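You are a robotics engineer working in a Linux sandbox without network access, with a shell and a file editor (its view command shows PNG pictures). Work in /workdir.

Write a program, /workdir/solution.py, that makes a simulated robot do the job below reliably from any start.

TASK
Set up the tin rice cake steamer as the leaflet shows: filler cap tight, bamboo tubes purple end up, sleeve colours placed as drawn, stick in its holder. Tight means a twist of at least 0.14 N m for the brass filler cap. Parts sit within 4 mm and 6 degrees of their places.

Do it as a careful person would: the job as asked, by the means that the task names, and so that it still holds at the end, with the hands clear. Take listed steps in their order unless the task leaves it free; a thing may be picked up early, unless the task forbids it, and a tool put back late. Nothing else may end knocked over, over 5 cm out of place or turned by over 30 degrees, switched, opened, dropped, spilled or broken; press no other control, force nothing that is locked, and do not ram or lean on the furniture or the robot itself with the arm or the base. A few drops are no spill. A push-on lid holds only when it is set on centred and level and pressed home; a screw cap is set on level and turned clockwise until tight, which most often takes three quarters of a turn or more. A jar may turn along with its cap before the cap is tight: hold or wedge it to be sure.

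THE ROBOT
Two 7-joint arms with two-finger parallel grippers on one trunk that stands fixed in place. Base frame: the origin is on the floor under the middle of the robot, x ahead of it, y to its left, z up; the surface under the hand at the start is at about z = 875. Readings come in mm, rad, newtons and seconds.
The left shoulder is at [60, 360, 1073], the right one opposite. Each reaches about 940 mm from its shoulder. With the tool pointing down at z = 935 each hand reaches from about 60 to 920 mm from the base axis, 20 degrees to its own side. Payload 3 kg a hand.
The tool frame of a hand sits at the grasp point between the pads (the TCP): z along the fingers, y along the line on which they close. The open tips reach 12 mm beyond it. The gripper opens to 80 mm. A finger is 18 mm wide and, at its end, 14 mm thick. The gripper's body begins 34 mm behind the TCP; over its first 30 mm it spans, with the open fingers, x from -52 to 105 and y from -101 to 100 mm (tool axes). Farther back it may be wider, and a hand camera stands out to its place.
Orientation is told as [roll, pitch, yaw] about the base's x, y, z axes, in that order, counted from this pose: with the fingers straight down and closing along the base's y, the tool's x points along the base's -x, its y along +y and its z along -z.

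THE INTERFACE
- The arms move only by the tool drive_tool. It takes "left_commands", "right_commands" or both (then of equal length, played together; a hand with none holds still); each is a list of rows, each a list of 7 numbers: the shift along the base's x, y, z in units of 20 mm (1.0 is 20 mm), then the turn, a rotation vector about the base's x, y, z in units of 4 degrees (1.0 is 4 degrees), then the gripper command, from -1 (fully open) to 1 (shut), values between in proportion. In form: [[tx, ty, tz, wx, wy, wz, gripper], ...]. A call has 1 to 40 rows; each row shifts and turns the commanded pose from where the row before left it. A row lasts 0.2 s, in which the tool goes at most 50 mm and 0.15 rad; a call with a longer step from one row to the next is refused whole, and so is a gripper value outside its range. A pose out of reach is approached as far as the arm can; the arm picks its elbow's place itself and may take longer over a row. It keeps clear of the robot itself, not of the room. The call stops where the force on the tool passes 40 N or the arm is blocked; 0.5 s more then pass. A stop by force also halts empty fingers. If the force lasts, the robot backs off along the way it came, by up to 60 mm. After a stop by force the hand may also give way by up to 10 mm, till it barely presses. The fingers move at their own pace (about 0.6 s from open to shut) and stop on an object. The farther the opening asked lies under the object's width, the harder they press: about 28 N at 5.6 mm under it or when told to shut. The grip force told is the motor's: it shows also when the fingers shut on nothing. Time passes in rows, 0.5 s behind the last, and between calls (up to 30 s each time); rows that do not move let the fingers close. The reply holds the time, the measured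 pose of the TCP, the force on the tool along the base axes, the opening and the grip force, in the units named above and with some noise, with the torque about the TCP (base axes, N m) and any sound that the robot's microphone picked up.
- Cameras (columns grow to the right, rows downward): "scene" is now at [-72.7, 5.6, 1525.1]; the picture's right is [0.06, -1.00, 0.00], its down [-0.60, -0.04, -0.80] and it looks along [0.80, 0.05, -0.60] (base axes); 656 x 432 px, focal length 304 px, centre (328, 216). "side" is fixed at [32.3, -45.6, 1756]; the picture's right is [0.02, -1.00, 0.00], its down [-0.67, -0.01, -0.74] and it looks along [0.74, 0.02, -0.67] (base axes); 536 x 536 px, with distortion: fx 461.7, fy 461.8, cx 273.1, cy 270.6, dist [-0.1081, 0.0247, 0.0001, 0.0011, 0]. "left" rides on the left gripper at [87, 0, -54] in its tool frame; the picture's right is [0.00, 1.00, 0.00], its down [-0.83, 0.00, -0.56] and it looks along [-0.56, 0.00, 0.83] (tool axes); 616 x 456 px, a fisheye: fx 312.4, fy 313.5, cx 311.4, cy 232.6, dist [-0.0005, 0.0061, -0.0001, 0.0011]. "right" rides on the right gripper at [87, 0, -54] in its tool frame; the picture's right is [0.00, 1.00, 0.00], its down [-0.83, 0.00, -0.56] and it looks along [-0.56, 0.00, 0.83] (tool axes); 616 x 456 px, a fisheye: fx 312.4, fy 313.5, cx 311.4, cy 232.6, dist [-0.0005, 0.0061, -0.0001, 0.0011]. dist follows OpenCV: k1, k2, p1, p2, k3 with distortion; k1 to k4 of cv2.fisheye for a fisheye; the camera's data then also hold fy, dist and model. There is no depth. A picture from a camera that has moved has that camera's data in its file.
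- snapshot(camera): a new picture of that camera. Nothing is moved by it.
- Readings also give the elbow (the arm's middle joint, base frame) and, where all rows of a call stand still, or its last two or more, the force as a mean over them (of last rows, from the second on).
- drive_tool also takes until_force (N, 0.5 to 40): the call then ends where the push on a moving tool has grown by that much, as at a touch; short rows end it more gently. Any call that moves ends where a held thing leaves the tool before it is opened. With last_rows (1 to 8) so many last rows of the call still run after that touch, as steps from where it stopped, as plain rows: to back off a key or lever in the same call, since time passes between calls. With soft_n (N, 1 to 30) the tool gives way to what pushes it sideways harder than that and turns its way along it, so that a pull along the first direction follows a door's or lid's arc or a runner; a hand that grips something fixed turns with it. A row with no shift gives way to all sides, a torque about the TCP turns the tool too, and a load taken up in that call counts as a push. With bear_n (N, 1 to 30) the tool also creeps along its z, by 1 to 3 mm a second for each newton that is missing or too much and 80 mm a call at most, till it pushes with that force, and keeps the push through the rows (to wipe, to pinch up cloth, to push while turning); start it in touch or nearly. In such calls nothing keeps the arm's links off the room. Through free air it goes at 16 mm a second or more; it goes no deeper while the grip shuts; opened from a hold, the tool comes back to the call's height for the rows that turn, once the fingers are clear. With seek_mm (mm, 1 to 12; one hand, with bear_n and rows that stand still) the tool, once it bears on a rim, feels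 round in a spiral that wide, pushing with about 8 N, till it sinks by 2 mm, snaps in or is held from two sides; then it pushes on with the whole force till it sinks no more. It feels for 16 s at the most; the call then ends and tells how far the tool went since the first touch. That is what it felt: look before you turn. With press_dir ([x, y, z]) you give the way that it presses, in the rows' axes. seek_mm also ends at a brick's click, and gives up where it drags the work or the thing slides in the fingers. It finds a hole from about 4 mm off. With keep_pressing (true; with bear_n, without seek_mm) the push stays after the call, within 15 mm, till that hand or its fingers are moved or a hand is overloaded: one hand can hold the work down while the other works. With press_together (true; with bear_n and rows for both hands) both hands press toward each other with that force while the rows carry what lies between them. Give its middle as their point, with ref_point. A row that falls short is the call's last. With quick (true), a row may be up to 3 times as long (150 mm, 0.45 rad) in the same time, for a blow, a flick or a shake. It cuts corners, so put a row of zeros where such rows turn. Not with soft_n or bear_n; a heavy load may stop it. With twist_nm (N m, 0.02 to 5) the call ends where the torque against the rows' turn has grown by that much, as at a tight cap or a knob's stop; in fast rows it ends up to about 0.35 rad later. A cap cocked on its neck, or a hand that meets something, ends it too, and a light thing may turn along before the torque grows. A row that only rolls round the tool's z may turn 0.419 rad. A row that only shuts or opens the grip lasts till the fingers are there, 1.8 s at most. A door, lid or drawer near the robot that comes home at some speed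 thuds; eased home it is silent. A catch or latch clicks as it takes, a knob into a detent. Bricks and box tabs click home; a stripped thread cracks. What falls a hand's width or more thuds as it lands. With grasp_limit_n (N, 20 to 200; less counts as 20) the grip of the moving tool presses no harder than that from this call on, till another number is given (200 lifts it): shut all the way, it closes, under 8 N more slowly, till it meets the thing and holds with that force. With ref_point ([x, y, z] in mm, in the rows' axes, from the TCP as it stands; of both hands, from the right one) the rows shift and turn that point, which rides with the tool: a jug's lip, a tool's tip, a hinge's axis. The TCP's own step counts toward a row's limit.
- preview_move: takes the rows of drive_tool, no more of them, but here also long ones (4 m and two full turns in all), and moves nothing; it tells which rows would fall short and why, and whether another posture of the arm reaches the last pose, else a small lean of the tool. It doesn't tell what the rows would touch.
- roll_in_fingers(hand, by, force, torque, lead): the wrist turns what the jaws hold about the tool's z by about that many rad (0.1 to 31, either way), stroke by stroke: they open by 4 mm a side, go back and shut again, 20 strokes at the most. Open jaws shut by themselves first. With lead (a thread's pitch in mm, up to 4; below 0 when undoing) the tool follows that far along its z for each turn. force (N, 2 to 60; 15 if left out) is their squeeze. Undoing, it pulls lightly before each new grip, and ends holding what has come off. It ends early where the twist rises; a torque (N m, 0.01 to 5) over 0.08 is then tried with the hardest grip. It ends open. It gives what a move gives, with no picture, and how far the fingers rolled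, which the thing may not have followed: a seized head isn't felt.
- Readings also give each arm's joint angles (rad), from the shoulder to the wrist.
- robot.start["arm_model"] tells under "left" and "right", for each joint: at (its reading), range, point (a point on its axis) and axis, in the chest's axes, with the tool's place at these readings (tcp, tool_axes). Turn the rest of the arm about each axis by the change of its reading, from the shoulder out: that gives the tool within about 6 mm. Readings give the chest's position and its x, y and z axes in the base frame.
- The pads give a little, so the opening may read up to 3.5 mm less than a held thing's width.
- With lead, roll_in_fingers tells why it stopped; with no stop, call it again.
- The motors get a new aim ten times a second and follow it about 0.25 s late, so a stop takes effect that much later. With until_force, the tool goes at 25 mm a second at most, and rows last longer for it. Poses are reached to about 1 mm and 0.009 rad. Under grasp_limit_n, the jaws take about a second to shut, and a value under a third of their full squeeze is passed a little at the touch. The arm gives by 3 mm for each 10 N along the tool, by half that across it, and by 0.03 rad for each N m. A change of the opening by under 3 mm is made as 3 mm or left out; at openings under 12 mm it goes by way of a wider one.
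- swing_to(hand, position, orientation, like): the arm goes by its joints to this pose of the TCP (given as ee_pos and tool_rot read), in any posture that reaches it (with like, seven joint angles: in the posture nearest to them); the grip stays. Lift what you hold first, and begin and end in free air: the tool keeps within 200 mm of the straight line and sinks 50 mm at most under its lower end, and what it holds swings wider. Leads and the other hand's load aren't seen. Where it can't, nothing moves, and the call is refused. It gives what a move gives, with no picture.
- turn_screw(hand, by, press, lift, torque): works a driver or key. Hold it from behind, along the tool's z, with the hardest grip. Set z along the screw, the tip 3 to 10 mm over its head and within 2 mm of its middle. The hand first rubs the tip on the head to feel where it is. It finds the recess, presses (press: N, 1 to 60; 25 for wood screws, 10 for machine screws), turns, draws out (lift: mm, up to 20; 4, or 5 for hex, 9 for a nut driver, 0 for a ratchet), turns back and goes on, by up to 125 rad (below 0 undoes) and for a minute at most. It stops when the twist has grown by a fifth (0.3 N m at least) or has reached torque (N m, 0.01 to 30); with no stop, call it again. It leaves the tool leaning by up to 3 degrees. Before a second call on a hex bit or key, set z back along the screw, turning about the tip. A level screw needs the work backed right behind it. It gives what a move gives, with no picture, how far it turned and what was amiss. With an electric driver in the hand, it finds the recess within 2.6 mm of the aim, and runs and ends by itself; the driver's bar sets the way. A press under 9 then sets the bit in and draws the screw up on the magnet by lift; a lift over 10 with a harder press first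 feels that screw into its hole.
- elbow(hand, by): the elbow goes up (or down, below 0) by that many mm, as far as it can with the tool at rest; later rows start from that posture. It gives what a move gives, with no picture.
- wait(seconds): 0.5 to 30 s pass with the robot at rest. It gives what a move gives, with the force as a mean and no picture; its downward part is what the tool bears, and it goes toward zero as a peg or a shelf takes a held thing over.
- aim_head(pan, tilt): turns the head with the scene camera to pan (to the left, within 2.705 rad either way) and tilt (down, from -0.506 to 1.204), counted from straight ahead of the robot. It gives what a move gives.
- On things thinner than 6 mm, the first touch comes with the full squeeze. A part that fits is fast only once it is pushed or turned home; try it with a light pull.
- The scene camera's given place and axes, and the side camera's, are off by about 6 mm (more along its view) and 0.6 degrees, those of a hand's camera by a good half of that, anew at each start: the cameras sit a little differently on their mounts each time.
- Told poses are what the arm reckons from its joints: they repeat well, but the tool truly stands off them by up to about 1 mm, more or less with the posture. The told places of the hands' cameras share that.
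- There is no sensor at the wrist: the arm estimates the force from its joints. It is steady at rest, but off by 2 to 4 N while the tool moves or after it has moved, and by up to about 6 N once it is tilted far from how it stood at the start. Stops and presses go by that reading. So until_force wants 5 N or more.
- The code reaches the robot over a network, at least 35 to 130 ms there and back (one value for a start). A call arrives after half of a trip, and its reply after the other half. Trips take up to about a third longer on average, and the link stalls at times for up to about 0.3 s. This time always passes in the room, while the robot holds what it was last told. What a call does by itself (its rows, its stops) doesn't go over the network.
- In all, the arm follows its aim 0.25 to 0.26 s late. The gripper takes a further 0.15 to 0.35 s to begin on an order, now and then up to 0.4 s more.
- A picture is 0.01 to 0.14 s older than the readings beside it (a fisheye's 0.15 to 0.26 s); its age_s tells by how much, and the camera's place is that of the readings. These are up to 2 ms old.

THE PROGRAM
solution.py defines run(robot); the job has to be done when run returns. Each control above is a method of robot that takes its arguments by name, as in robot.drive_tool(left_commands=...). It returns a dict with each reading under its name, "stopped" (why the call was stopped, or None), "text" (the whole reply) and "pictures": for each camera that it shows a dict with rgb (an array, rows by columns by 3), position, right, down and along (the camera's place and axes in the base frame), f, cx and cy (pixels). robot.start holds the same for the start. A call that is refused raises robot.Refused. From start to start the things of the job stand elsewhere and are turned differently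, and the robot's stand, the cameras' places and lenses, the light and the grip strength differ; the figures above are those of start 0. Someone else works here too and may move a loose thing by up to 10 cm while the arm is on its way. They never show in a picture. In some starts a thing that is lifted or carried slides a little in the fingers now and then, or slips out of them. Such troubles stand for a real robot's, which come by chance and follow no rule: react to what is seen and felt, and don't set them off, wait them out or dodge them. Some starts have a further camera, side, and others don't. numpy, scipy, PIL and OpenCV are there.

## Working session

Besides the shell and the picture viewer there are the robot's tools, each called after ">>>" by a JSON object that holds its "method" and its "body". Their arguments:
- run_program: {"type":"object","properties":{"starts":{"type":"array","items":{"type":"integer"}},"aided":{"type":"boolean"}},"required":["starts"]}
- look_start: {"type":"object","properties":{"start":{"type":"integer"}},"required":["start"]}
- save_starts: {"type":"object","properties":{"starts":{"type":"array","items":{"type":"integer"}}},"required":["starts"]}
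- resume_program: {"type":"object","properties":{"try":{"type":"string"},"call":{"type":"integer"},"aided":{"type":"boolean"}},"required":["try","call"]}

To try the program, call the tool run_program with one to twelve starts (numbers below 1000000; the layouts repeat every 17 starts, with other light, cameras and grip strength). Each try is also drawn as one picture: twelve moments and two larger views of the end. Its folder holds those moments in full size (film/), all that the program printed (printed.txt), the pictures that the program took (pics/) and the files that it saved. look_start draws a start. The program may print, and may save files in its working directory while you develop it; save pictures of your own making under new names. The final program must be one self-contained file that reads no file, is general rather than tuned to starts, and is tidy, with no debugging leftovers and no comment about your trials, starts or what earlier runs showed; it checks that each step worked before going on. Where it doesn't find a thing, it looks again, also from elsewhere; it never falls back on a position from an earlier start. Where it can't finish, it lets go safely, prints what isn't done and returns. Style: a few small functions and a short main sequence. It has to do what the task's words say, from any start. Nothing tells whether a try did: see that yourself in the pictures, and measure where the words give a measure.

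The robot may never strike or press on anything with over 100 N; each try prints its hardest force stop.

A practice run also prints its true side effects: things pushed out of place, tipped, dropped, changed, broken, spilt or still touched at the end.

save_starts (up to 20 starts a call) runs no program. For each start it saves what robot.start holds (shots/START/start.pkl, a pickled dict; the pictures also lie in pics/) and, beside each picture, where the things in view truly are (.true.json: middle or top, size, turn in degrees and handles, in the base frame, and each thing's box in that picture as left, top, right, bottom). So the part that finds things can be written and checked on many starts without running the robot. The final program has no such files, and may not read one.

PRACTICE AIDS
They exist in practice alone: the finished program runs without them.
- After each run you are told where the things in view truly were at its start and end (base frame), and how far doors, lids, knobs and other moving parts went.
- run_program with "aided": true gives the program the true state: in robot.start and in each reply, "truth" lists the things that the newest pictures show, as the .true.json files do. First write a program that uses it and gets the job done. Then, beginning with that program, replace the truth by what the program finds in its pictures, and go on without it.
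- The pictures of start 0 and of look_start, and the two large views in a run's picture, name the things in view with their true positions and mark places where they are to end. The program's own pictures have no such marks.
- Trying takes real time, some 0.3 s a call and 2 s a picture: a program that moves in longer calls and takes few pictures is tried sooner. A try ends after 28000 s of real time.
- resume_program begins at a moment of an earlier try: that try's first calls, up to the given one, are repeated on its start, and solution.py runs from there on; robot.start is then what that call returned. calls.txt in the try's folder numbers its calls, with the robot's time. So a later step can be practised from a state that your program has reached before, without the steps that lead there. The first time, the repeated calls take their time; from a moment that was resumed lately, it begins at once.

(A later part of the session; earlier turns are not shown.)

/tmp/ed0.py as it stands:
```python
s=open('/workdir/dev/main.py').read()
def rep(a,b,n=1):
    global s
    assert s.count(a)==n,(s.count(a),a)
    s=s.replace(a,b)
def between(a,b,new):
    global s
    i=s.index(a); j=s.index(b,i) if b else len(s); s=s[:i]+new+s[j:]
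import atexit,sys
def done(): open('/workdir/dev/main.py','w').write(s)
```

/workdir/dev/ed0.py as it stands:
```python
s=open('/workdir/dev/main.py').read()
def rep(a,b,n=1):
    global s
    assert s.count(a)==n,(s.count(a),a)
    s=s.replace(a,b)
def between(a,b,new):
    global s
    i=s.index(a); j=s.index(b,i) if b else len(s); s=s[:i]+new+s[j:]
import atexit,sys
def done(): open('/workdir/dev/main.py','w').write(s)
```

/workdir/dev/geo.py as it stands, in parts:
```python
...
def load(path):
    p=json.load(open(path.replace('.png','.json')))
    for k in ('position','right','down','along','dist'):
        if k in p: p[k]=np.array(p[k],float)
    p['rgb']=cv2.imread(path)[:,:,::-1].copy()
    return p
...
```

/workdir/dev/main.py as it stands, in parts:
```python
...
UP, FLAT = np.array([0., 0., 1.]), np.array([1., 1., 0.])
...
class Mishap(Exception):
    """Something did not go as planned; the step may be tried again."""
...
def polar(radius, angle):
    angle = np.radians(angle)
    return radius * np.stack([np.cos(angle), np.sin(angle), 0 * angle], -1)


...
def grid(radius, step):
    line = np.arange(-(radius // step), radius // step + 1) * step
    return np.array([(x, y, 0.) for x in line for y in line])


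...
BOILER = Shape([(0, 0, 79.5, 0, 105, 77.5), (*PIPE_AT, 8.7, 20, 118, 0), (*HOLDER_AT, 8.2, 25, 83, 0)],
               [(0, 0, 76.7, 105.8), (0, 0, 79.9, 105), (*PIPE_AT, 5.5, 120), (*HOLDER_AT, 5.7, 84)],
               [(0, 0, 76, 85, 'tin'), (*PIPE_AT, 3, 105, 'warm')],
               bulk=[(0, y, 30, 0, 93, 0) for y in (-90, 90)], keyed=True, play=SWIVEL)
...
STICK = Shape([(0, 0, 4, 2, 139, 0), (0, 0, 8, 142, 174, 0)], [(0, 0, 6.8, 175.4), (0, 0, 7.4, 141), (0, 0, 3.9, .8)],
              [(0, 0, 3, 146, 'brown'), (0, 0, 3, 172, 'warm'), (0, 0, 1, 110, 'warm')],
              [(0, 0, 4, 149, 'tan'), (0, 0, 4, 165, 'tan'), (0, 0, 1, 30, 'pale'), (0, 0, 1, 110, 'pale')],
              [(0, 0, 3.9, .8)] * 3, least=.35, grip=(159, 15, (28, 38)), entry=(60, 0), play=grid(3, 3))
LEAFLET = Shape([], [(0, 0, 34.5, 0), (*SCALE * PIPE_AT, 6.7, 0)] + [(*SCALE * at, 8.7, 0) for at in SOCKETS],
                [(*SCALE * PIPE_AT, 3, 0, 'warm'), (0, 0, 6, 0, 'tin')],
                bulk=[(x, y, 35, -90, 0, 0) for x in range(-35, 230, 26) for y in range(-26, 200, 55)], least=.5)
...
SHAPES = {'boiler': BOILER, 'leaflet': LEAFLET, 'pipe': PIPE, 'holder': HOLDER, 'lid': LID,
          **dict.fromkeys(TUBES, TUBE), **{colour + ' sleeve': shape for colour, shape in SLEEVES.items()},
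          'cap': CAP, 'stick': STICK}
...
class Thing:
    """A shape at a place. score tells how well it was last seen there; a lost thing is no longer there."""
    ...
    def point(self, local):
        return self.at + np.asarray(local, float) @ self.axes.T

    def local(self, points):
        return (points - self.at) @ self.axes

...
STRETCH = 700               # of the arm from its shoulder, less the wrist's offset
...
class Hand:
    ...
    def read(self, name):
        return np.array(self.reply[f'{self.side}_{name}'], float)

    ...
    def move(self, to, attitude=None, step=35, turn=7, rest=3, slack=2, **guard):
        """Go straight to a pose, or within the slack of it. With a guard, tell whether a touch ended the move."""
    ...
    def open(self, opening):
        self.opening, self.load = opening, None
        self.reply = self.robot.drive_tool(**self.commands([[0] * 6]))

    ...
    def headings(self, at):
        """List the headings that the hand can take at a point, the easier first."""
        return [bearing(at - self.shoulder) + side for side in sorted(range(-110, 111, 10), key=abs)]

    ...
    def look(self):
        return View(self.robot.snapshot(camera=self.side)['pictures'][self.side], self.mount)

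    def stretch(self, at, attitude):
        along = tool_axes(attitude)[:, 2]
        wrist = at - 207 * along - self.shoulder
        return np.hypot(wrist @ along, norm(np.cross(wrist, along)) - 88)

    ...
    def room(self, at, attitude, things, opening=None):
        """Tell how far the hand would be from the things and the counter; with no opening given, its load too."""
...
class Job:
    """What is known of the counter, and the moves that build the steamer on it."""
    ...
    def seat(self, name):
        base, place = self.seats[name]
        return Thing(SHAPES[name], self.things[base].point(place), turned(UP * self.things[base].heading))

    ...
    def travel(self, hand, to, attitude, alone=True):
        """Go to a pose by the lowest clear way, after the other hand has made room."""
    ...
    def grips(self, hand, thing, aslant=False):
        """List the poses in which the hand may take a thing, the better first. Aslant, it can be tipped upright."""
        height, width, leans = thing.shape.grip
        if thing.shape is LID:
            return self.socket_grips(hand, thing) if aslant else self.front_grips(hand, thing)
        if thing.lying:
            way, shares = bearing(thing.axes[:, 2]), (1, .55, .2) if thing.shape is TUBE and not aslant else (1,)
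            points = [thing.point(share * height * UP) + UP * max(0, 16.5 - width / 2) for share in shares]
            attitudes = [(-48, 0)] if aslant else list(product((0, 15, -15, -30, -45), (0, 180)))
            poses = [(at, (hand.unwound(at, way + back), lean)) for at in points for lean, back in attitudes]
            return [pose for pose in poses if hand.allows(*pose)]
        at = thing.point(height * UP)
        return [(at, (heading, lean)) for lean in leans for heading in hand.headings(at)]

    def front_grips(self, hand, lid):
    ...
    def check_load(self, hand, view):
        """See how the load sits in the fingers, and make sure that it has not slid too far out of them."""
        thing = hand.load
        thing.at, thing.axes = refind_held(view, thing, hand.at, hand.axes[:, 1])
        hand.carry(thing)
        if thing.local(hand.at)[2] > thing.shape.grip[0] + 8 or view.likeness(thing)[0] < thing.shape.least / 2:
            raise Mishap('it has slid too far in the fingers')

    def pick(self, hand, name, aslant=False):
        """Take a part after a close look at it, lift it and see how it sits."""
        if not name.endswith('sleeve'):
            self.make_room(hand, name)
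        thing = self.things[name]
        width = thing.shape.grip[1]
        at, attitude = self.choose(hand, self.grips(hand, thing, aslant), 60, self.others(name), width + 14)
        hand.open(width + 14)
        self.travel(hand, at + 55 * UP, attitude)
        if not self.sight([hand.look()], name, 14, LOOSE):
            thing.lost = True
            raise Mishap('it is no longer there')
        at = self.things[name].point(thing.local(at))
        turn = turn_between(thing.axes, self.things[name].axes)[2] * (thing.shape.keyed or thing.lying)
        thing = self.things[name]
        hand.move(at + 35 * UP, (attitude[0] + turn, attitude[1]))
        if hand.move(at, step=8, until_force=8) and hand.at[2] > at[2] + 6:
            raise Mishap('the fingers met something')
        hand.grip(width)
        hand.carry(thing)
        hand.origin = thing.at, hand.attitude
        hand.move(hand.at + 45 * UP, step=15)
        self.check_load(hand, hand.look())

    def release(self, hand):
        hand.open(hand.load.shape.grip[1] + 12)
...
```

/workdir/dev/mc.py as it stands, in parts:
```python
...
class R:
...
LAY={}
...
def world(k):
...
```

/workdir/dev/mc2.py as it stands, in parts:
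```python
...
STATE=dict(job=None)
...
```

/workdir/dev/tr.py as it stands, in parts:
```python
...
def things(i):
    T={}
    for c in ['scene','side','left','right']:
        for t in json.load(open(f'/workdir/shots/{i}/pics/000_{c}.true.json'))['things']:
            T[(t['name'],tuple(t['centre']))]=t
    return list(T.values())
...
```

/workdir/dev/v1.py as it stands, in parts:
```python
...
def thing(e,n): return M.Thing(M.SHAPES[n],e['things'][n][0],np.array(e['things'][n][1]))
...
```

```bash
cd /workdir; cat > /tmp/q.py <<'E'
import mc2
from mc2 import *
for seed in (13,20,25,46,70,88,92,103,6,16,36,38,76,129):
    rng=np.random.default_rng(seed); k=int(rng.choice(list(LAY))); STATE['job']=None; j=world(k)
    T=LAY[k]; j.fitted=[]
    for n in ('pipe','holder'): del j.things[n]
    for n in ('lid','boiler'): j.things[n]=Thing(SHAPES[n],T[n][0],np.array(T[n][1]))
    b=j.things['boiler']; at0=b.at.copy()
    pts=np.vstack([(x,y,z)+polar(r,np.arange(0,360,20)) for x,y,r,lo,hi,_ in (*BOILER.solids,*BOILER.bulk) for z in (lo,hi)])
    for _ in range(500):
        d=polar(rng.uniform(50,100),rng.uniform(0,360)); b.at=at0+d
        l=j.tray.local(b.point(polar(80,np.arange(0,360,10))))
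        if not ((abs(l[:,0])<100)&(abs(l[:,1])<220)).any() and j.things['leaflet'].local(b.point(pts))[:,1].max()<-59+14: break
    at=b.point((55,0,141)); h=j.left
    H=range(85,-96,-15)
    print(seed,b.at[:2].round(),'room',[round(h.room(at,(a,12),[j.things['leaflet']],38)) for a in H])
    if seed in (6,16,36,38,76,129):
        print('     stretch',[round(h.stretch(at,(a,12))) for a in H], 'high',round(h.stretch(at+62*UP,(55,12))))
print(list(H))
E
dev/py /tmp/q.py
```

```text
13 [745. 336.] room [66, 49, 28, 14, 4, 2, 0, -5, -6, 7, -8, -12, -11]
20 [732. 337.] room [64, 48, 26, 11, 2, 1, -1, -8, -8, 3, -9, -12, -12]
25 [673. 292.] room [67, 54, 33, 16, 6, 2, 3, -5, -5, 1, -4, -12, -12]
46 [655. 296.] room [64, 50, 28, 13, 2, 0, 0, -8, -10, -1, -4, -13, -15]
70 [687. 257.] room [61, 41, 21, 8, -1, -1, -4, -10, -7, 1, -10, -17, -17]
88 [689. 293.] room [65, 52, 31, 14, 5, 0, 2, -7, -6, 0, -5, -13, -13]
92 [709. 288.] room [63, 49, 34, 14, 1, -1, 0, -8, -10, 0, -5, -13, -14]
103 [763. 245.] room [62, 47, 25, 10, 0, -2, -3, -10, -11, -1, -11, -14, -16]
6 [809. 239.] room [110, 95, 73, 58, 48, 46, 45, 38, 41, 51, 37, 32, 32]
     stretch [743, 731, 719, 710, 702, 697, 695, 696, 699, 706, 715, 725, 737] high 734
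16 [797. 229.] room [76, 62, 41, 24, 16, 12, 12, 4, 6, 17, 5, -2, -2]
     stretch [734, 722, 711, 701, 693, 688, 686, 686, 690, 697, 705, 716, 728] high 726
36 [791. 209.] room [121, 121, 119, 104, 95, 93, 92, 84, 86, 96, 84, 78, 78]
     stretch [733, 721, 710, 700, 692, 686, 683, 683, 687, 693, 701, 711, 723] high 724
38 [750.  92.] room [127, 127, 127, 123, 115, 114, 111, 105, 106, 115, 103, 99, 99]
     stretch [731, 719, 707, 696, 687, 680, 676, 674, 676, 680, 687, 697, 708] high 722
76 [813. 230.] room [76, 61, 39, 24, 14, 11, 11, 3, 10, 17, 2, 0, 4]
     stretch [750, 738, 727, 717, 709, 704, 702, 702, 706, 713, 721, 732, 744] high 741
129 [787. 152.] room [134, 134, 118, 101, 92, 89, 89, 81, 81, 91, 81, 74, 74]
     stretch [744, 732, 721, 710, 702, 696, 692, 692, 694, 700, 708, 718, 729] high 736
[85, 70, 55, 40, 25, 10, -5, -20, -35, -50, -65, -80, -95]
```

```bash
cd /workdir; cat > /tmp/q.py <<'E'
from mc import *
for r in ('035_start28','038_start60','044_start79','047_start84','057_start101','058_start204'):
    try: L=json.load(open(f'/workdir/runs/{r}/log.json'))
    except Exception as e: print(r,e); continue
    B=[e['things']['boiler'] for e in L if 'boiler' in e['things']]
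    a,b=np.array(B[5][0]),np.array(B[-1][0]); lf=L[-1]['things']['leaflet']
    leaf=Thing(LEAFLET,lf[0],np.array(lf[1])); bo=Thing(BOILER,b,np.array(B[-1][1]))
    h=Job(R()).left
    pts=np.vstack([(x,y,z)+polar(r,np.arange(0,360,20)) for x,y,r,lo,hi,_ in (*BOILER.solids,*BOILER.bulk) for z in (lo,hi)])
    print(r,a[:2].round(),(b-a)[:2].round(),round(norm(b-a)),'gap',round(-59-leaf.local(bo.point(pts))[:,1].max()),[round(h.room(bo.point((55,0,141)),(x,12),[leaf],38)) for x in range(55,-66,-15)])
E
dev/py /tmp/q.py
```

```text
035_start28 [679. 198.] [67.  3.] 67 gap 16 [62, 46, 39, 37, 34, 28, 31, 39, 27]
038_start60 [665. 195.] [ 75. -18.] 77 gap 35 [76, 62, 54, 54, 50, 44, 47, 54, 43]
044_start79 [673. 195.] [-17. -47.] 50 gap 68 [114, 100, 91, 90, 88, 81, 82, 91, 80]
047_start84 [707. 233.] [29. 53.] 60 gap -17 [20, 4, -6, -7, -9, -16, -6, -3, -15]
057_start101 [701. 233.] [-67.  16.] 69 gap 23 [62, 46, 37, 34, 34, 27, 26, 33, 28]
058_start204 [736. 249.] [45. 49.] 67 gap -14 [31, 16, 6, 4, 3, -4, -3, 8, -5]
```

```bash
cd /workdir; dev/py - <<'E'
exec(open('/workdir/dev/ed0.py').read())
rep("""        at = thing.point(height * UP)
        return [(at, (heading, lean)) for lean in leans for heading in hand.headings(at)]
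""","""        if thing.shape is STICK:    # the more the hand leans, the farther it reaches over the holder
            above = self.seat('holder').point((height + 12) * UP)
            leans = sorted(leans, key=lambda lean: max(STRETCH, hand.stretch(above, (hand.headings(above)[0], lean))))
        at = thing.point(height * UP)
        return [(at, (heading, lean)) for lean in leans for heading in hand.headings(at)]
""")
rep("grip=(159, 15, (28, 38)), entry=(60, 0), play=grid(3, 3))","grip=(159, 15, (28, 33, 38)), entry=(60, 0), play=grid(3, 3))")
rep("""        hand.move(hand.at + 45 * UP, step=15)
        self.check_load(hand, hand.look())
""","""        hand.move(hand.at + 45 * UP, step=15)
        self.check_load(hand, hand.look())
        hand.origin[0][:2] = thing.at[:2]       # its foot shows better once it is lifted
""")
done()
E
awk 'length>120' dev/main.py; cat dev/x_stick.py; cat dev/tail.py | head -70; ls dev
```

```text
_steps = steps
def steps(job):
    s = list(_steps(job)); return s[:3] + s[-1:]
TRIES = 5


# ---- dev logging
import sys, time, json, pickle, traceback
np.set_printoptions(precision=1, suppress=True, linewidth=200)
_D = dict(truth=[], n=0, job=None, looks=[])
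_HALF = {'lid': 17, 'cap': 16, 'tube': 75, 'sleeve': 35, 'stick': 87.5}
def _kind(shape):
    for n, s in SHAPES.items():
        if s is shape: return n.split()[-1]
    return 'rim'
def _err(thing):
    k = _kind(thing.shape); T = [t for t in _D['truth'] if k in t['name']]
    if not T or k not in (*_HALF, 'boiler'): return ''
    mid = thing.point(UP * _HALF.get(k, 60)); t = min(T, key=lambda t: norm(mid - t['centre']))
    return f"ERR {mid - t['centre']} tt {t['tilt']}" + (f" dyaw {wrapped(thing.heading - (t['yaw'] or 0) - 90):.1f}" if thing.shape.keyed else '')
_look = Hand.look
def look(self):
    r = self.robot.snapshot(camera=self.side); _D['truth'] = r.get('truth', []); _D['n'] += 1
    v = View(r['pictures'][self.side], self.mount); v.n = _D['n']
    _D['looks'].append(dict(n=v.n, hand=self.side, cam=list(map(float, v.picture['position'])), mount=self.mount.tolist(), tcp=self.at.tolist(), att=self.attitude.tolist(), caller=[f.name for f in traceback.extract_stack()[-5:-1]],
        things={n: (t.at.tolist(), t.axes.tolist()) for n, t in _D['job'].things.items()}, truth=[{k: t.get(k) for k in ('name', 'centre', 'yaw', 'tilt', 'foot_top_z')} for t in _D['truth']]))
    json.dump(_D['looks'], open('log.json', 'w'))
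    return v
Hand.look = look
_detect = detect
def detect(views, poses, radius, give, others=(), doubt=1):
    shape = poses[0].shape; least = shape.least * doubt; t0 = time.process_time(); around = poses[0].at
    thing = _detect(views, poses, radius, give, others, -9)
    score = thing.score if thing else 0
    print(f"   SEE {_kind(shape)} #{views[0].n} {_D['job'] and [h.side for h in (_D['job'].left, _D['job'].right) if h.mount is views[0].mount][0]} r{radius} {score:.2f}{'' if score >= least else ' LOW'} by {sys._getframe(2).f_code.co_name}", thing and f"{thing.at} d{thing.at - around if radius < 30 else ''} tilt {thing.tilt:.1f} {_err(thing)}", f'{time.process_time() - t0:.1f}s')
    return thing if score >= least else None
_move = Hand.move
def move(self, to, attitude=None, **k):
    try: return _move(self, to, attitude, **k)
    finally:
        st = self.reply['stopped']
        if any(w in self.reply['text'].lower() for w in ('thud', 'crack', 'click', 'sound', 'hear')): print('   SOUND', [l for l in self.reply['text'].split('\n') if any(w in l.lower() for w in ('thud', 'crack', 'click', 'sound', 'hear'))])
        if st or 'out of reach' in self.reply['text'] or norm(self.read('ee_pos') - to) > 1.6:
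            print('   STOP' if st else '   SHORT', self.side, sys._getframe(1).f_code.co_name, self.read('ee_pos'), 'to', np.array(to), self.attitude, 'F', self.read('ft_force'), 'w', self.read('width'), (st or '')[:45], '' if st else self.reply[self.side + '_joint angles'])
Hand.move = move
def reaches(self, high, low, attitude):
    rows = self.plan(high, np.array(attitude, float), 80, 15) + [[*(low - high) / 20, 0, 0, 0]]
    text = self.robot.preview_move(**self.commands(rows))['text']
    if 'fall short' in text: print('   PREVIEW', self.side, low, np.array(attitude), text[text.index('('):][:110])
    return 'fall short' not in text
Hand.reaches = reaches
_relax = Hand.relax
def relax(self):
    j = self.reply[self.side + '_joint angles']; _relax(self)
    if abs(j - self.posture)[[0, 2]].sum() > 1.2: print('   POSTURE', self.side, j[:3], self.reply[self.side + '_joint angles'][:3], self.at, self.attitude)
Hand.relax = relax
def _wrap(name, after):
    f = getattr(Job, name)
    def g(self, *a, **k):
        try: r = f(self, *a, **k)
        except Mishap as m: print(f'  MISHAP {name}: {m}'); raise
        after(self, r, *a); return r
    setattr(Job, name, g)
_wrap('check_load', lambda j, r, h, v: print(f"   LOAD {_kind(h.load.shape)} #{v.n} {h.side} {v.likeness(h.load)[0]:.2f} tcp in thing {h.load.local(h.at) @ turned(UP * (h.attitude[0] - h.load.heading))} tilt {h.load.tilt:.1f} w {h.read('width')}", _err(h.load)))
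_wrap('choose', lambda j, r, h, o, rise, things, op: print('   CHOOSE', h.side, r[0], np.array(r[1]), f'room {h.room(*r, things, op):.1f} stretch {h.stretch(r[0] + rise * UP, r[1]):.0f}'))
_wrap('calibrate', lambda j, r, h: print('   MOUNT', h.side, h.mount * [1, 1, 1, 10, 10, 10], j.things['lid'].at, _err(j.things['lid'])))
_wrap('twist', lambda j, r: print(f'   TORQUE {r:.2f}', j.left.attitude))
_wrap('read_leaflet', lambda j, r: print('   COLOURS', [(n, s[0]) for n, s in j.seats.items() if 'sleeve' in n]))
_attempt = Job.attempt
def attempt(self, title, *a):
    _D['job'] = self; print('STEP', title, max(h.reply['clock'] for h in (self.left, self.right)), f'cpu {time.process_time():.0f}'); return _attempt(self, title, *a)
Job.attempt = attempt
_run = run
def run(robot):
__pycache__
a1.py
ba.py
base.py
build
buildtip
c1.py
clear.py
col.py
d1.py
d2.py
d3.py
ds.py
e1.py
e2.py
e3.py
e4.py
e5.py
e6.py
e7.py
e8.py
ed0.py
ex
f1.py
f2.py
geo.py
h1.py
h10.py
h2.py
h3.py
h4.py
h5.py
h6.py
h7.py
h8.py
h9.py
hd.pkl
hd.py
i1.py
i2.py
k1.py
l1.py
l2.py
l3.py
l4.py
l5.py
l6.py
l7.py
l8.py
lg.py
main.py
main_026.py
main_044.py
main_051.py
main_053.py
main_057.py
marg.py
mc.py
mc2.py
mc3.py
meas.py
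mont.py
mounts.pkl
mounts2.pkl
mv.py
py
r1.py
s1.py
see.py
show.py
sum
t1.py
tail.py
tip.py
tr.py
v1.py
v2.py
x_boiler.py
x_gap.py
x_lid.py
x_move.py
x_stick.py
```

```bash
cd /workdir
cat > dev/x_lean.py <<'E'

import os
_k = int(os.getcwd().split('start')[-1])
if _k != 204:
    STICK.grip = (159, 15, (38 if _k % 2 else 33,))
_ins = Job.insert; _cnt = [0]
def insert(self, hand, name):
    if name == 'stick' and _cnt[0] < 2:
        _cnt[0] += 1; self.travel(hand, hand.at + (0, 100, 60), hand.attitude); raise Mishap('forced put-back')
    return _ins(self, hand, name)
Job.insert = insert
E
cat dev/main.py dev/tail.py dev/x_lean.py > solution.py; python3 -m py_compile solution.py && echo ok
```

```text
ok
```

>>> {"method": "run_program", "body": {"starts": [204,213,214,215,217,218], "aided": true}}

```text
start 204: the program ran to its end; ended at 1017 s after 547 calls; force stops 0; side effects: none; picture: runs/059_start204/film.png
truly, at the start (base frame, mm): tin steamer boiler middle [735.0, 252.0, 935.0], turned -95.0 degrees; tin nozzle lid middle [743.0, -6.0, 898.0], turned -53.0 degrees; bamboo tube middle [803.0, -155.0, 956.0], turned -88.0 degrees; cloth grip sleeve middle [701.0, -194.0, 916.0], turned -88.0 degrees; bamboo tube middle [805.0, -211.0, 956.0], turned -88.0 degrees; cloth grip sleeve middle [703.0, -258.0, 916.0], turned -88.0 degrees; bamboo tube middle [807.0, -267.0, 956.0], turned -88.0 degrees; cloth grip sleeve middle [699.0, -130.0, 916.0], turned -88.0 degrees; push stick middle [806.0, -313.0, 969.0], turned -88.0 degrees; brass filler cap middle [708.0, -312.0, 897.0], turned -88.0 degrees
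truly, at the end (base frame, mm): tin steamer boiler middle [735.0, 251.0, 935.0], turned -96.0 degrees; tin nozzle lid middle [734.0, 250.0, 990.0], turned -95.0 degrees; bamboo tube middle [759.0, 293.0, 1058.0], turned 8.0 degrees; cloth grip sleeve middle [685.0, 254.0, 1042.0], turned -46.0 degrees; bamboo tube middle [752.0, 203.0, 1058.0], turned 14.0 degrees; cloth grip sleeve middle [752.0, 203.0, 1042.0], turned -65.0 degrees; bamboo tube middle [685.0, 254.0, 1058.0], turned 22.0 degrees; cloth grip sleeve middle [760.0, 293.0, 1042.0], turned -47.0 degrees; push stick middle [666.0, 183.0, 986.0], turned -50.0 degrees; brass filler cap middle [790.0, 245.0, 1000.0], turned -176.0 degrees; steamer leaflet middle [733.0, 616.0, 1008.0], turned -90.0 degrees
truly, parts that move: bowl cabinet left drawer slides from 0 (shut) to 328 (open) mm: 0 at the start, 0 to 0 on the way, 0 at the end; baking cabinet right drawer slides from 0 (shut) to 328 (open) mm: 0 at the start, 0 to 0 on the way, 0 at the end; bowl cabinet right drawer slides from 0 (shut) to 328 (open) mm: 0 at the start, 0 to 0 on the way, 0 at the end; ice crusher lid turns from 0 (shut) to 110 (open) degrees: -0 at the start, -0 to -0 on the way, -0 at the end
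['put in the stick: forced put-back', 'put in the stick: forced put-back', 'The steamer is set up.'] The steamer is set up.

start 213: the program ran to its end; ended at 1046 s after 573 calls; force stops 0; side effects: none; picture: runs/059_start213/film.png
truly, at the start (base frame, mm): tin steamer boiler middle [669.0, 194.0, 935.0], turned -94.0 degrees; tin nozzle lid middle [678.0, -62.0, 898.0], turned -56.0 degrees; bamboo tube middle [730.0, -214.0, 956.0], turned -91.0 degrees; cloth grip sleeve middle [627.0, -248.0, 916.0], turned -91.0 degrees; bamboo tube middle [729.0, -270.0, 956.0], turned -91.0 degrees; cloth grip sleeve middle [625.0, -312.0, 916.0], turned -91.0 degrees; bamboo tube middle [728.0, -326.0, 956.0], turned -91.0 degrees; cloth grip sleeve middle [628.0, -184.0, 916.0], turned -91.0 degrees; push stick middle [726.0, -373.0, 969.0], turned -91.0 degrees; brass filler cap middle [627.0, -366.0, 897.0], turned -91.0 degrees; steamer parts tray middle [676.0, -180.0, 892.0], turned -91.0 degrees; ice block middle [861.0, 138.0, 896.0], turned -180.0 degrees; ice block middle [885.0, 90.0, 896.0], turned -180.0 degrees; ice tub middle [885.0, 115.0, 890.0], turned -180.0 degrees
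truly, at the end (base frame, mm): tin steamer boiler middle [669.0, 193.0, 935.0], turned -96.0 degrees; tin nozzle lid middle [668.0, 193.0, 990.0], turned -96.0 degrees; bamboo tube middle [694.0, 236.0, 1058.0], turned 8.0 degrees; cloth grip sleeve middle [618.0, 199.0, 1042.0], turned -58.0 degrees; bamboo tube middle [684.0, 146.0, 1058.0], turned 24.0 degrees; cloth grip sleeve middle [683.0, 146.0, 1042.0], turned 120.0 degrees; bamboo tube middle [618.0, 199.0, 1058.0], turned 22.0 degrees; cloth grip sleeve middle [694.0, 237.0, 1042.0], turned -47.0 degrees; push stick middle [601.0, 126.0, 986.0], turned -47.0 degrees; brass filler cap middle [724.0, 187.0, 1000.0], turned -175.0 degrees; steamer leaflet middle [674.0, 540.0, 1008.0], turned -87.0 degrees; steamer parts tray middle [676.0, -180.0, 892.0], turned -91.0 degrees
truly, parts that move: bowl cabinet left drawer slides from 0 (shut) to 328 (open) mm: 0 at the start, 0 to 0 on the way, 0 at the end; bowl cabinet right drawer slides from 0 (shut) to 328 (open) mm: 0 at the start, 0 to 0 on the way, 0 at the end
['put in the stick: forced put-back', 'put in the stick: forced put-back', 'The steamer is set up.'] The steamer is set up.

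start 214: the program ran to its end; ended at 1074 s after 611 calls; force stops 0; side effects: none; picture: runs/059_start214/film.png
truly, at the start (base frame, mm): tin steamer boiler middle [682.0, 203.0, 935.0], turned -95.0 degrees; tin nozzle lid middle [686.0, -53.0, 898.0], turned -57.0 degrees; bamboo tube middle [736.0, -206.0, 956.0], turned -92.0 degrees; cloth grip sleeve middle [632.0, -239.0, 916.0], turned -92.0 degrees; bamboo tube middle [735.0, -262.0, 956.0], turned -92.0 degrees; cloth grip sleeve middle [630.0, -303.0, 916.0], turned -92.0 degrees; bamboo tube middle [733.0, -318.0, 956.0], turned -92.0 degrees; cloth grip sleeve middle [634.0, -175.0, 916.0], turned -92.0 degrees; push stick middle [729.0, -364.0, 969.0], turned -92.0 degrees; brass filler cap middle [632.0, -357.0, 897.0], turned -92.0 degrees; ice block middle [861.0, 138.0, 896.0], turned -180.0 degrees; ice block middle [885.0, 90.0, 896.0], turned -180.0 degrees; ice tub middle [885.0, 115.0, 890.0], turned -180.0 degrees; steamer parts tray middle [682.0, -171.0, 892.0], turned -92.0 degrees; melamine bowl middle [885.0, 275.0, 903.0], turned -180.0 degrees; ice block middle [909.0, 138.0, 896.0], turned -180.0 degrees
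truly, at the end (base frame, mm): tin steamer boiler middle [682.0, 201.0, 935.0], turned -97.0 degrees; tin nozzle lid middle [682.0, 200.0, 990.0], turned -96.0 degrees; bamboo tube middle [707.0, 242.0, 1058.0], turned 6.0 degrees; cloth grip sleeve middle [631.0, 206.0, 1042.0], turned -48.0 degrees; bamboo tube middle [698.0, 153.0, 1058.0], turned 24.0 degrees; cloth grip sleeve middle [699.0, 153.0, 1042.0], turned -65.0 degrees; bamboo tube middle [632.0, 205.0, 1058.0], turned 20.0 degrees; cloth grip sleeve middle [707.0, 243.0, 1042.0], turned -43.0 degrees; push stick middle [612.0, 135.0, 986.0], turned -50.0 degrees; brass filler cap middle [737.0, 195.0, 1000.0], turned -175.0 degrees; steamer leaflet middle [678.0, 562.0, 1008.0], turned -86.0 degrees; steamer parts tray middle [682.0, -171.0, 892.0], turned -92.0 degrees
truly, parts that move: bowl cabinet left drawer slides from 0 (shut) to 328 (open) mm: 0 at the start, 0 to 0 on the way, 0 at the end; bowl cabinet right drawer slides from 0 (shut) to 328 (open) mm: 0 at the start, 0 to 0 on the way, 0 at the end; ice crusher lid turns from 0 (shut) to 110 (open) degrees: -0 at the start, -0 to -0 on the way, -0 at the end
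['put on the cap: it slipped out of the fingers', 'put on the cap: it slipped out of the fingers', 'put in the stick: forced put-back', 'put in the stick: forced put-back', 'The steamer is set up.'] The steamer is set up.

start 215: the program ran to its end; ended at 977 s after 560 calls; force stops 0; side effects: none; picture: runs/059_start215/film.png
truly, at the start (base frame, mm): tin steamer boiler middle [679.0, 196.0, 935.0], turned -96.0 degrees; tin nozzle lid middle [690.0, -62.0, 898.0], turned -55.0 degrees; bamboo tube middle [745.0, -213.0, 956.0], turned -90.0 degrees; cloth grip sleeve middle [642.0, -249.0, 916.0], turned -90.0 degrees; bamboo tube middle [745.0, -269.0, 956.0], turned -90.0 degrees; cloth grip sleeve middle [642.0, -313.0, 916.0], turned -90.0 degrees; bamboo tube middle [745.0, -325.0, 956.0], turned -90.0 degrees; cloth grip sleeve middle [642.0, -185.0, 916.0], turned -90.0 degrees; push stick middle [743.0, -372.0, 969.0], turned -90.0 degrees; brass filler cap middle [645.0, -367.0, 897.0], turned -90.0 degrees; steamer parts tray middle [690.0, -180.0, 892.0], turned -90.0 degrees
truly, at the end (base frame, mm): tin steamer boiler middle [680.0, 195.0, 935.0], turned -96.0 degrees; tin nozzle lid middle [680.0, 196.0, 990.0], turned -97.0 degrees; bamboo tube middle [706.0, 239.0, 1058.0], turned 18.0 degrees; cloth grip sleeve middle [632.0, 202.0, 1042.0], turned -57.0 degrees; bamboo tube middle [695.0, 149.0, 1058.0], turned 16.0 degrees; cloth grip sleeve middle [696.0, 148.0, 1042.0], turned -11.0 degrees; bamboo tube middle [631.0, 203.0, 1058.0], turned 23.0 degrees; cloth grip sleeve middle [707.0, 238.0, 1042.0], turned -46.0 degrees; push stick middle [611.0, 130.0, 986.0], turned -47.0 degrees; brass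 filler cap middle [735.0, 189.0, 1000.0], turned 178.0 degrees; steamer leaflet middle [678.0, 545.0, 1008.0], turned -89.0 degrees; steamer parts tray middle [690.0, -181.0, 892.0], turned -90.0 degrees
truly, parts that move: bowl cabinet left drawer slides from 0 (shut) to 328 (open) mm: 0 at the start, 0 to 0 on the way, 0 at the end; bowl cabinet right drawer slides from 0 (shut) to 328 (open) mm: 0 at the start, 0 to 0 on the way, 0 at the end
['put in the stick: forced put-back', 'put in the stick: forced put-back', 'The steamer is set up.'] The steamer is set up.

start 217: the program ran to its end; ended at 1019 s after 550 calls; force stops 0; side effects: none; picture: runs/059_start217/film.png
truly, at the start (base frame, mm): tin steamer boiler middle [659.0, 211.0, 935.0], turned -91.0 degrees; tin nozzle lid middle [681.0, -65.0, 898.0], turned -52.0 degrees; bamboo tube middle [744.0, -212.0, 956.0], turned -87.0 degrees; cloth grip sleeve middle [643.0, -254.0, 916.0], turned -87.0 degrees; bamboo tube middle [747.0, -268.0, 956.0], turned -87.0 degrees; cloth grip sleeve middle [646.0, -318.0, 916.0], turned -87.0 degrees; bamboo tube middle [750.0, -324.0, 956.0], turned -87.0 degrees; cloth grip sleeve middle [639.0, -190.0, 916.0], turned -87.0 degrees; push stick middle [751.0, -371.0, 969.0], turned -87.0 degrees; brass filler cap middle [652.0, -372.0, 897.0], turned -87.0 degrees; steamer parts tray middle [687.0, -182.0, 892.0], turned -87.0 degrees
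truly, at the end (base frame, mm): tin steamer boiler middle [658.0, 211.0, 935.0], turned -92.0 degrees; tin nozzle lid middle [657.0, 210.0, 990.0], turned -91.0 degrees; bamboo tube middle [679.0, 255.0, 1058.0], turned 13.0 degrees; cloth grip sleeve middle [608.0, 212.0, 1042.0], turned -51.0 degrees; bamboo tube middle [678.0, 165.0, 1058.0], turned 19.0 degrees; cloth grip sleeve middle [678.0, 165.0, 1042.0], turned -16.0 degrees; bamboo tube middle [607.0, 212.0, 1058.0], turned 17.0 degrees; cloth grip sleeve middle [680.0, 255.0, 1042.0], turned -62.0 degrees; push stick middle [595.0, 142.0, 987.0], turned -42.0 degrees; brass filler cap middle [713.0, 209.0, 1000.0], turned 2.0 degrees; steamer leaflet middle [690.0, 550.0, 1008.0], turned -90.0 degrees; steamer parts tray middle [687.0, -179.0, 892.0], turned -87.0 degrees
truly, parts that move: bowl cabinet left drawer slides from 0 (shut) to 328 (open) mm: 0 at the start, 0 to 0 on the way, 0 at the end; bowl cabinet right drawer slides from 0 (shut) to 328 (open) mm: 0 at the start, 0 to 0 on the way, 0 at the end
['put in the stick: forced put-back', 'put in the stick: forced put-back', 'The steamer is set up.'] The steamer is set up.

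start 218: the program ran to its end; ended at 966 s after 544 calls; force stops 0; side effects: none; picture: runs/059_start218/film.png
truly, at the start (base frame, mm): tin steamer boiler middle [761.0, 153.0, 935.0], turned -89.0 degrees; tin nozzle lid middle [732.0, -107.0, 898.0], turned -57.0 degrees; bamboo tube middle [781.0, -260.0, 956.0], turned -92.0 degrees; cloth grip sleeve middle [677.0, -292.0, 916.0], turned -92.0 degrees; bamboo tube middle [779.0, -316.0, 956.0], turned -92.0 degrees; cloth grip sleeve middle [675.0, -356.0, 916.0], turned -92.0 degrees; bamboo tube middle [777.0, -372.0, 956.0], turned -92.0 degrees; cloth grip sleeve middle [679.0, -229.0, 916.0], turned -92.0 degrees; push stick middle [773.0, -418.0, 969.0], turned -92.0 degrees; brass filler cap middle [676.0, -410.0, 897.0], turned -92.0 degrees; steamer parts tray middle [727.0, -225.0, 892.0], turned -92.0 degrees
truly, at the end (base frame, mm): tin steamer boiler middle [763.0, 154.0, 935.0], turned -89.0 degrees; tin nozzle lid middle [764.0, 154.0, 990.0], turned -90.0 degrees; bamboo tube middle [785.0, 199.0, 1058.0], turned 4.0 degrees; cloth grip sleeve middle [713.0, 154.0, 1042.0], turned -61.0 degrees; bamboo tube middle [784.0, 109.0, 1058.0], turned 12.0 degrees; cloth grip sleeve middle [785.0, 108.0, 1042.0], turned -75.0 degrees; bamboo tube middle [713.0, 154.0, 1058.0], turned 19.0 degrees; cloth grip sleeve middle [785.0, 199.0, 1042.0], turned -59.0 degrees; push stick middle [702.0, 79.0, 986.0], turned -52.0 degrees; brass filler cap middle [818.0, 154.0, 1000.0], turned -174.0 degrees; steamer leaflet middle [745.0, 521.0, 1008.0], turned -89.0 degrees; steamer parts tray middle [728.0, -224.0, 892.0], turned -92.0 degrees
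truly, parts that move: bowl cabinet left drawer slides from 0 (shut) to 328 (open) mm: 0 at the start, 0 to 0 on the way, 0 at the end; mould plunger slides from 0 (shut) to 12 (open) mm: -0 at the start, -0 to -0 on the way, -0 at the end; bowl cabinet right drawer slides from 0 (shut) to 328 (open) mm: 0 at the start, 0 to 0 on the way, 0 at the end; ice crusher lid turns from 0 (shut) to 110 (open) degrees: -0 at the start, -0 to -0 on the way, -0 at the end
['put in the stick: forced put-back', 'put in the stick: forced put-back', 'The steamer is set up.'] POSTURE left [-0.503, -0.346, 0.391] [0.449, -0.353, -0.412] [ 520.   379.9 1209.9] [-0.4  0.2]
```

```bash
cd /workdir; cp dev/main.py dev/main_060.py; cp dev/main.py solution.py; python3 -m py_compile solution.py && wc -l solution.py
```

```text
1098 solution.py
```

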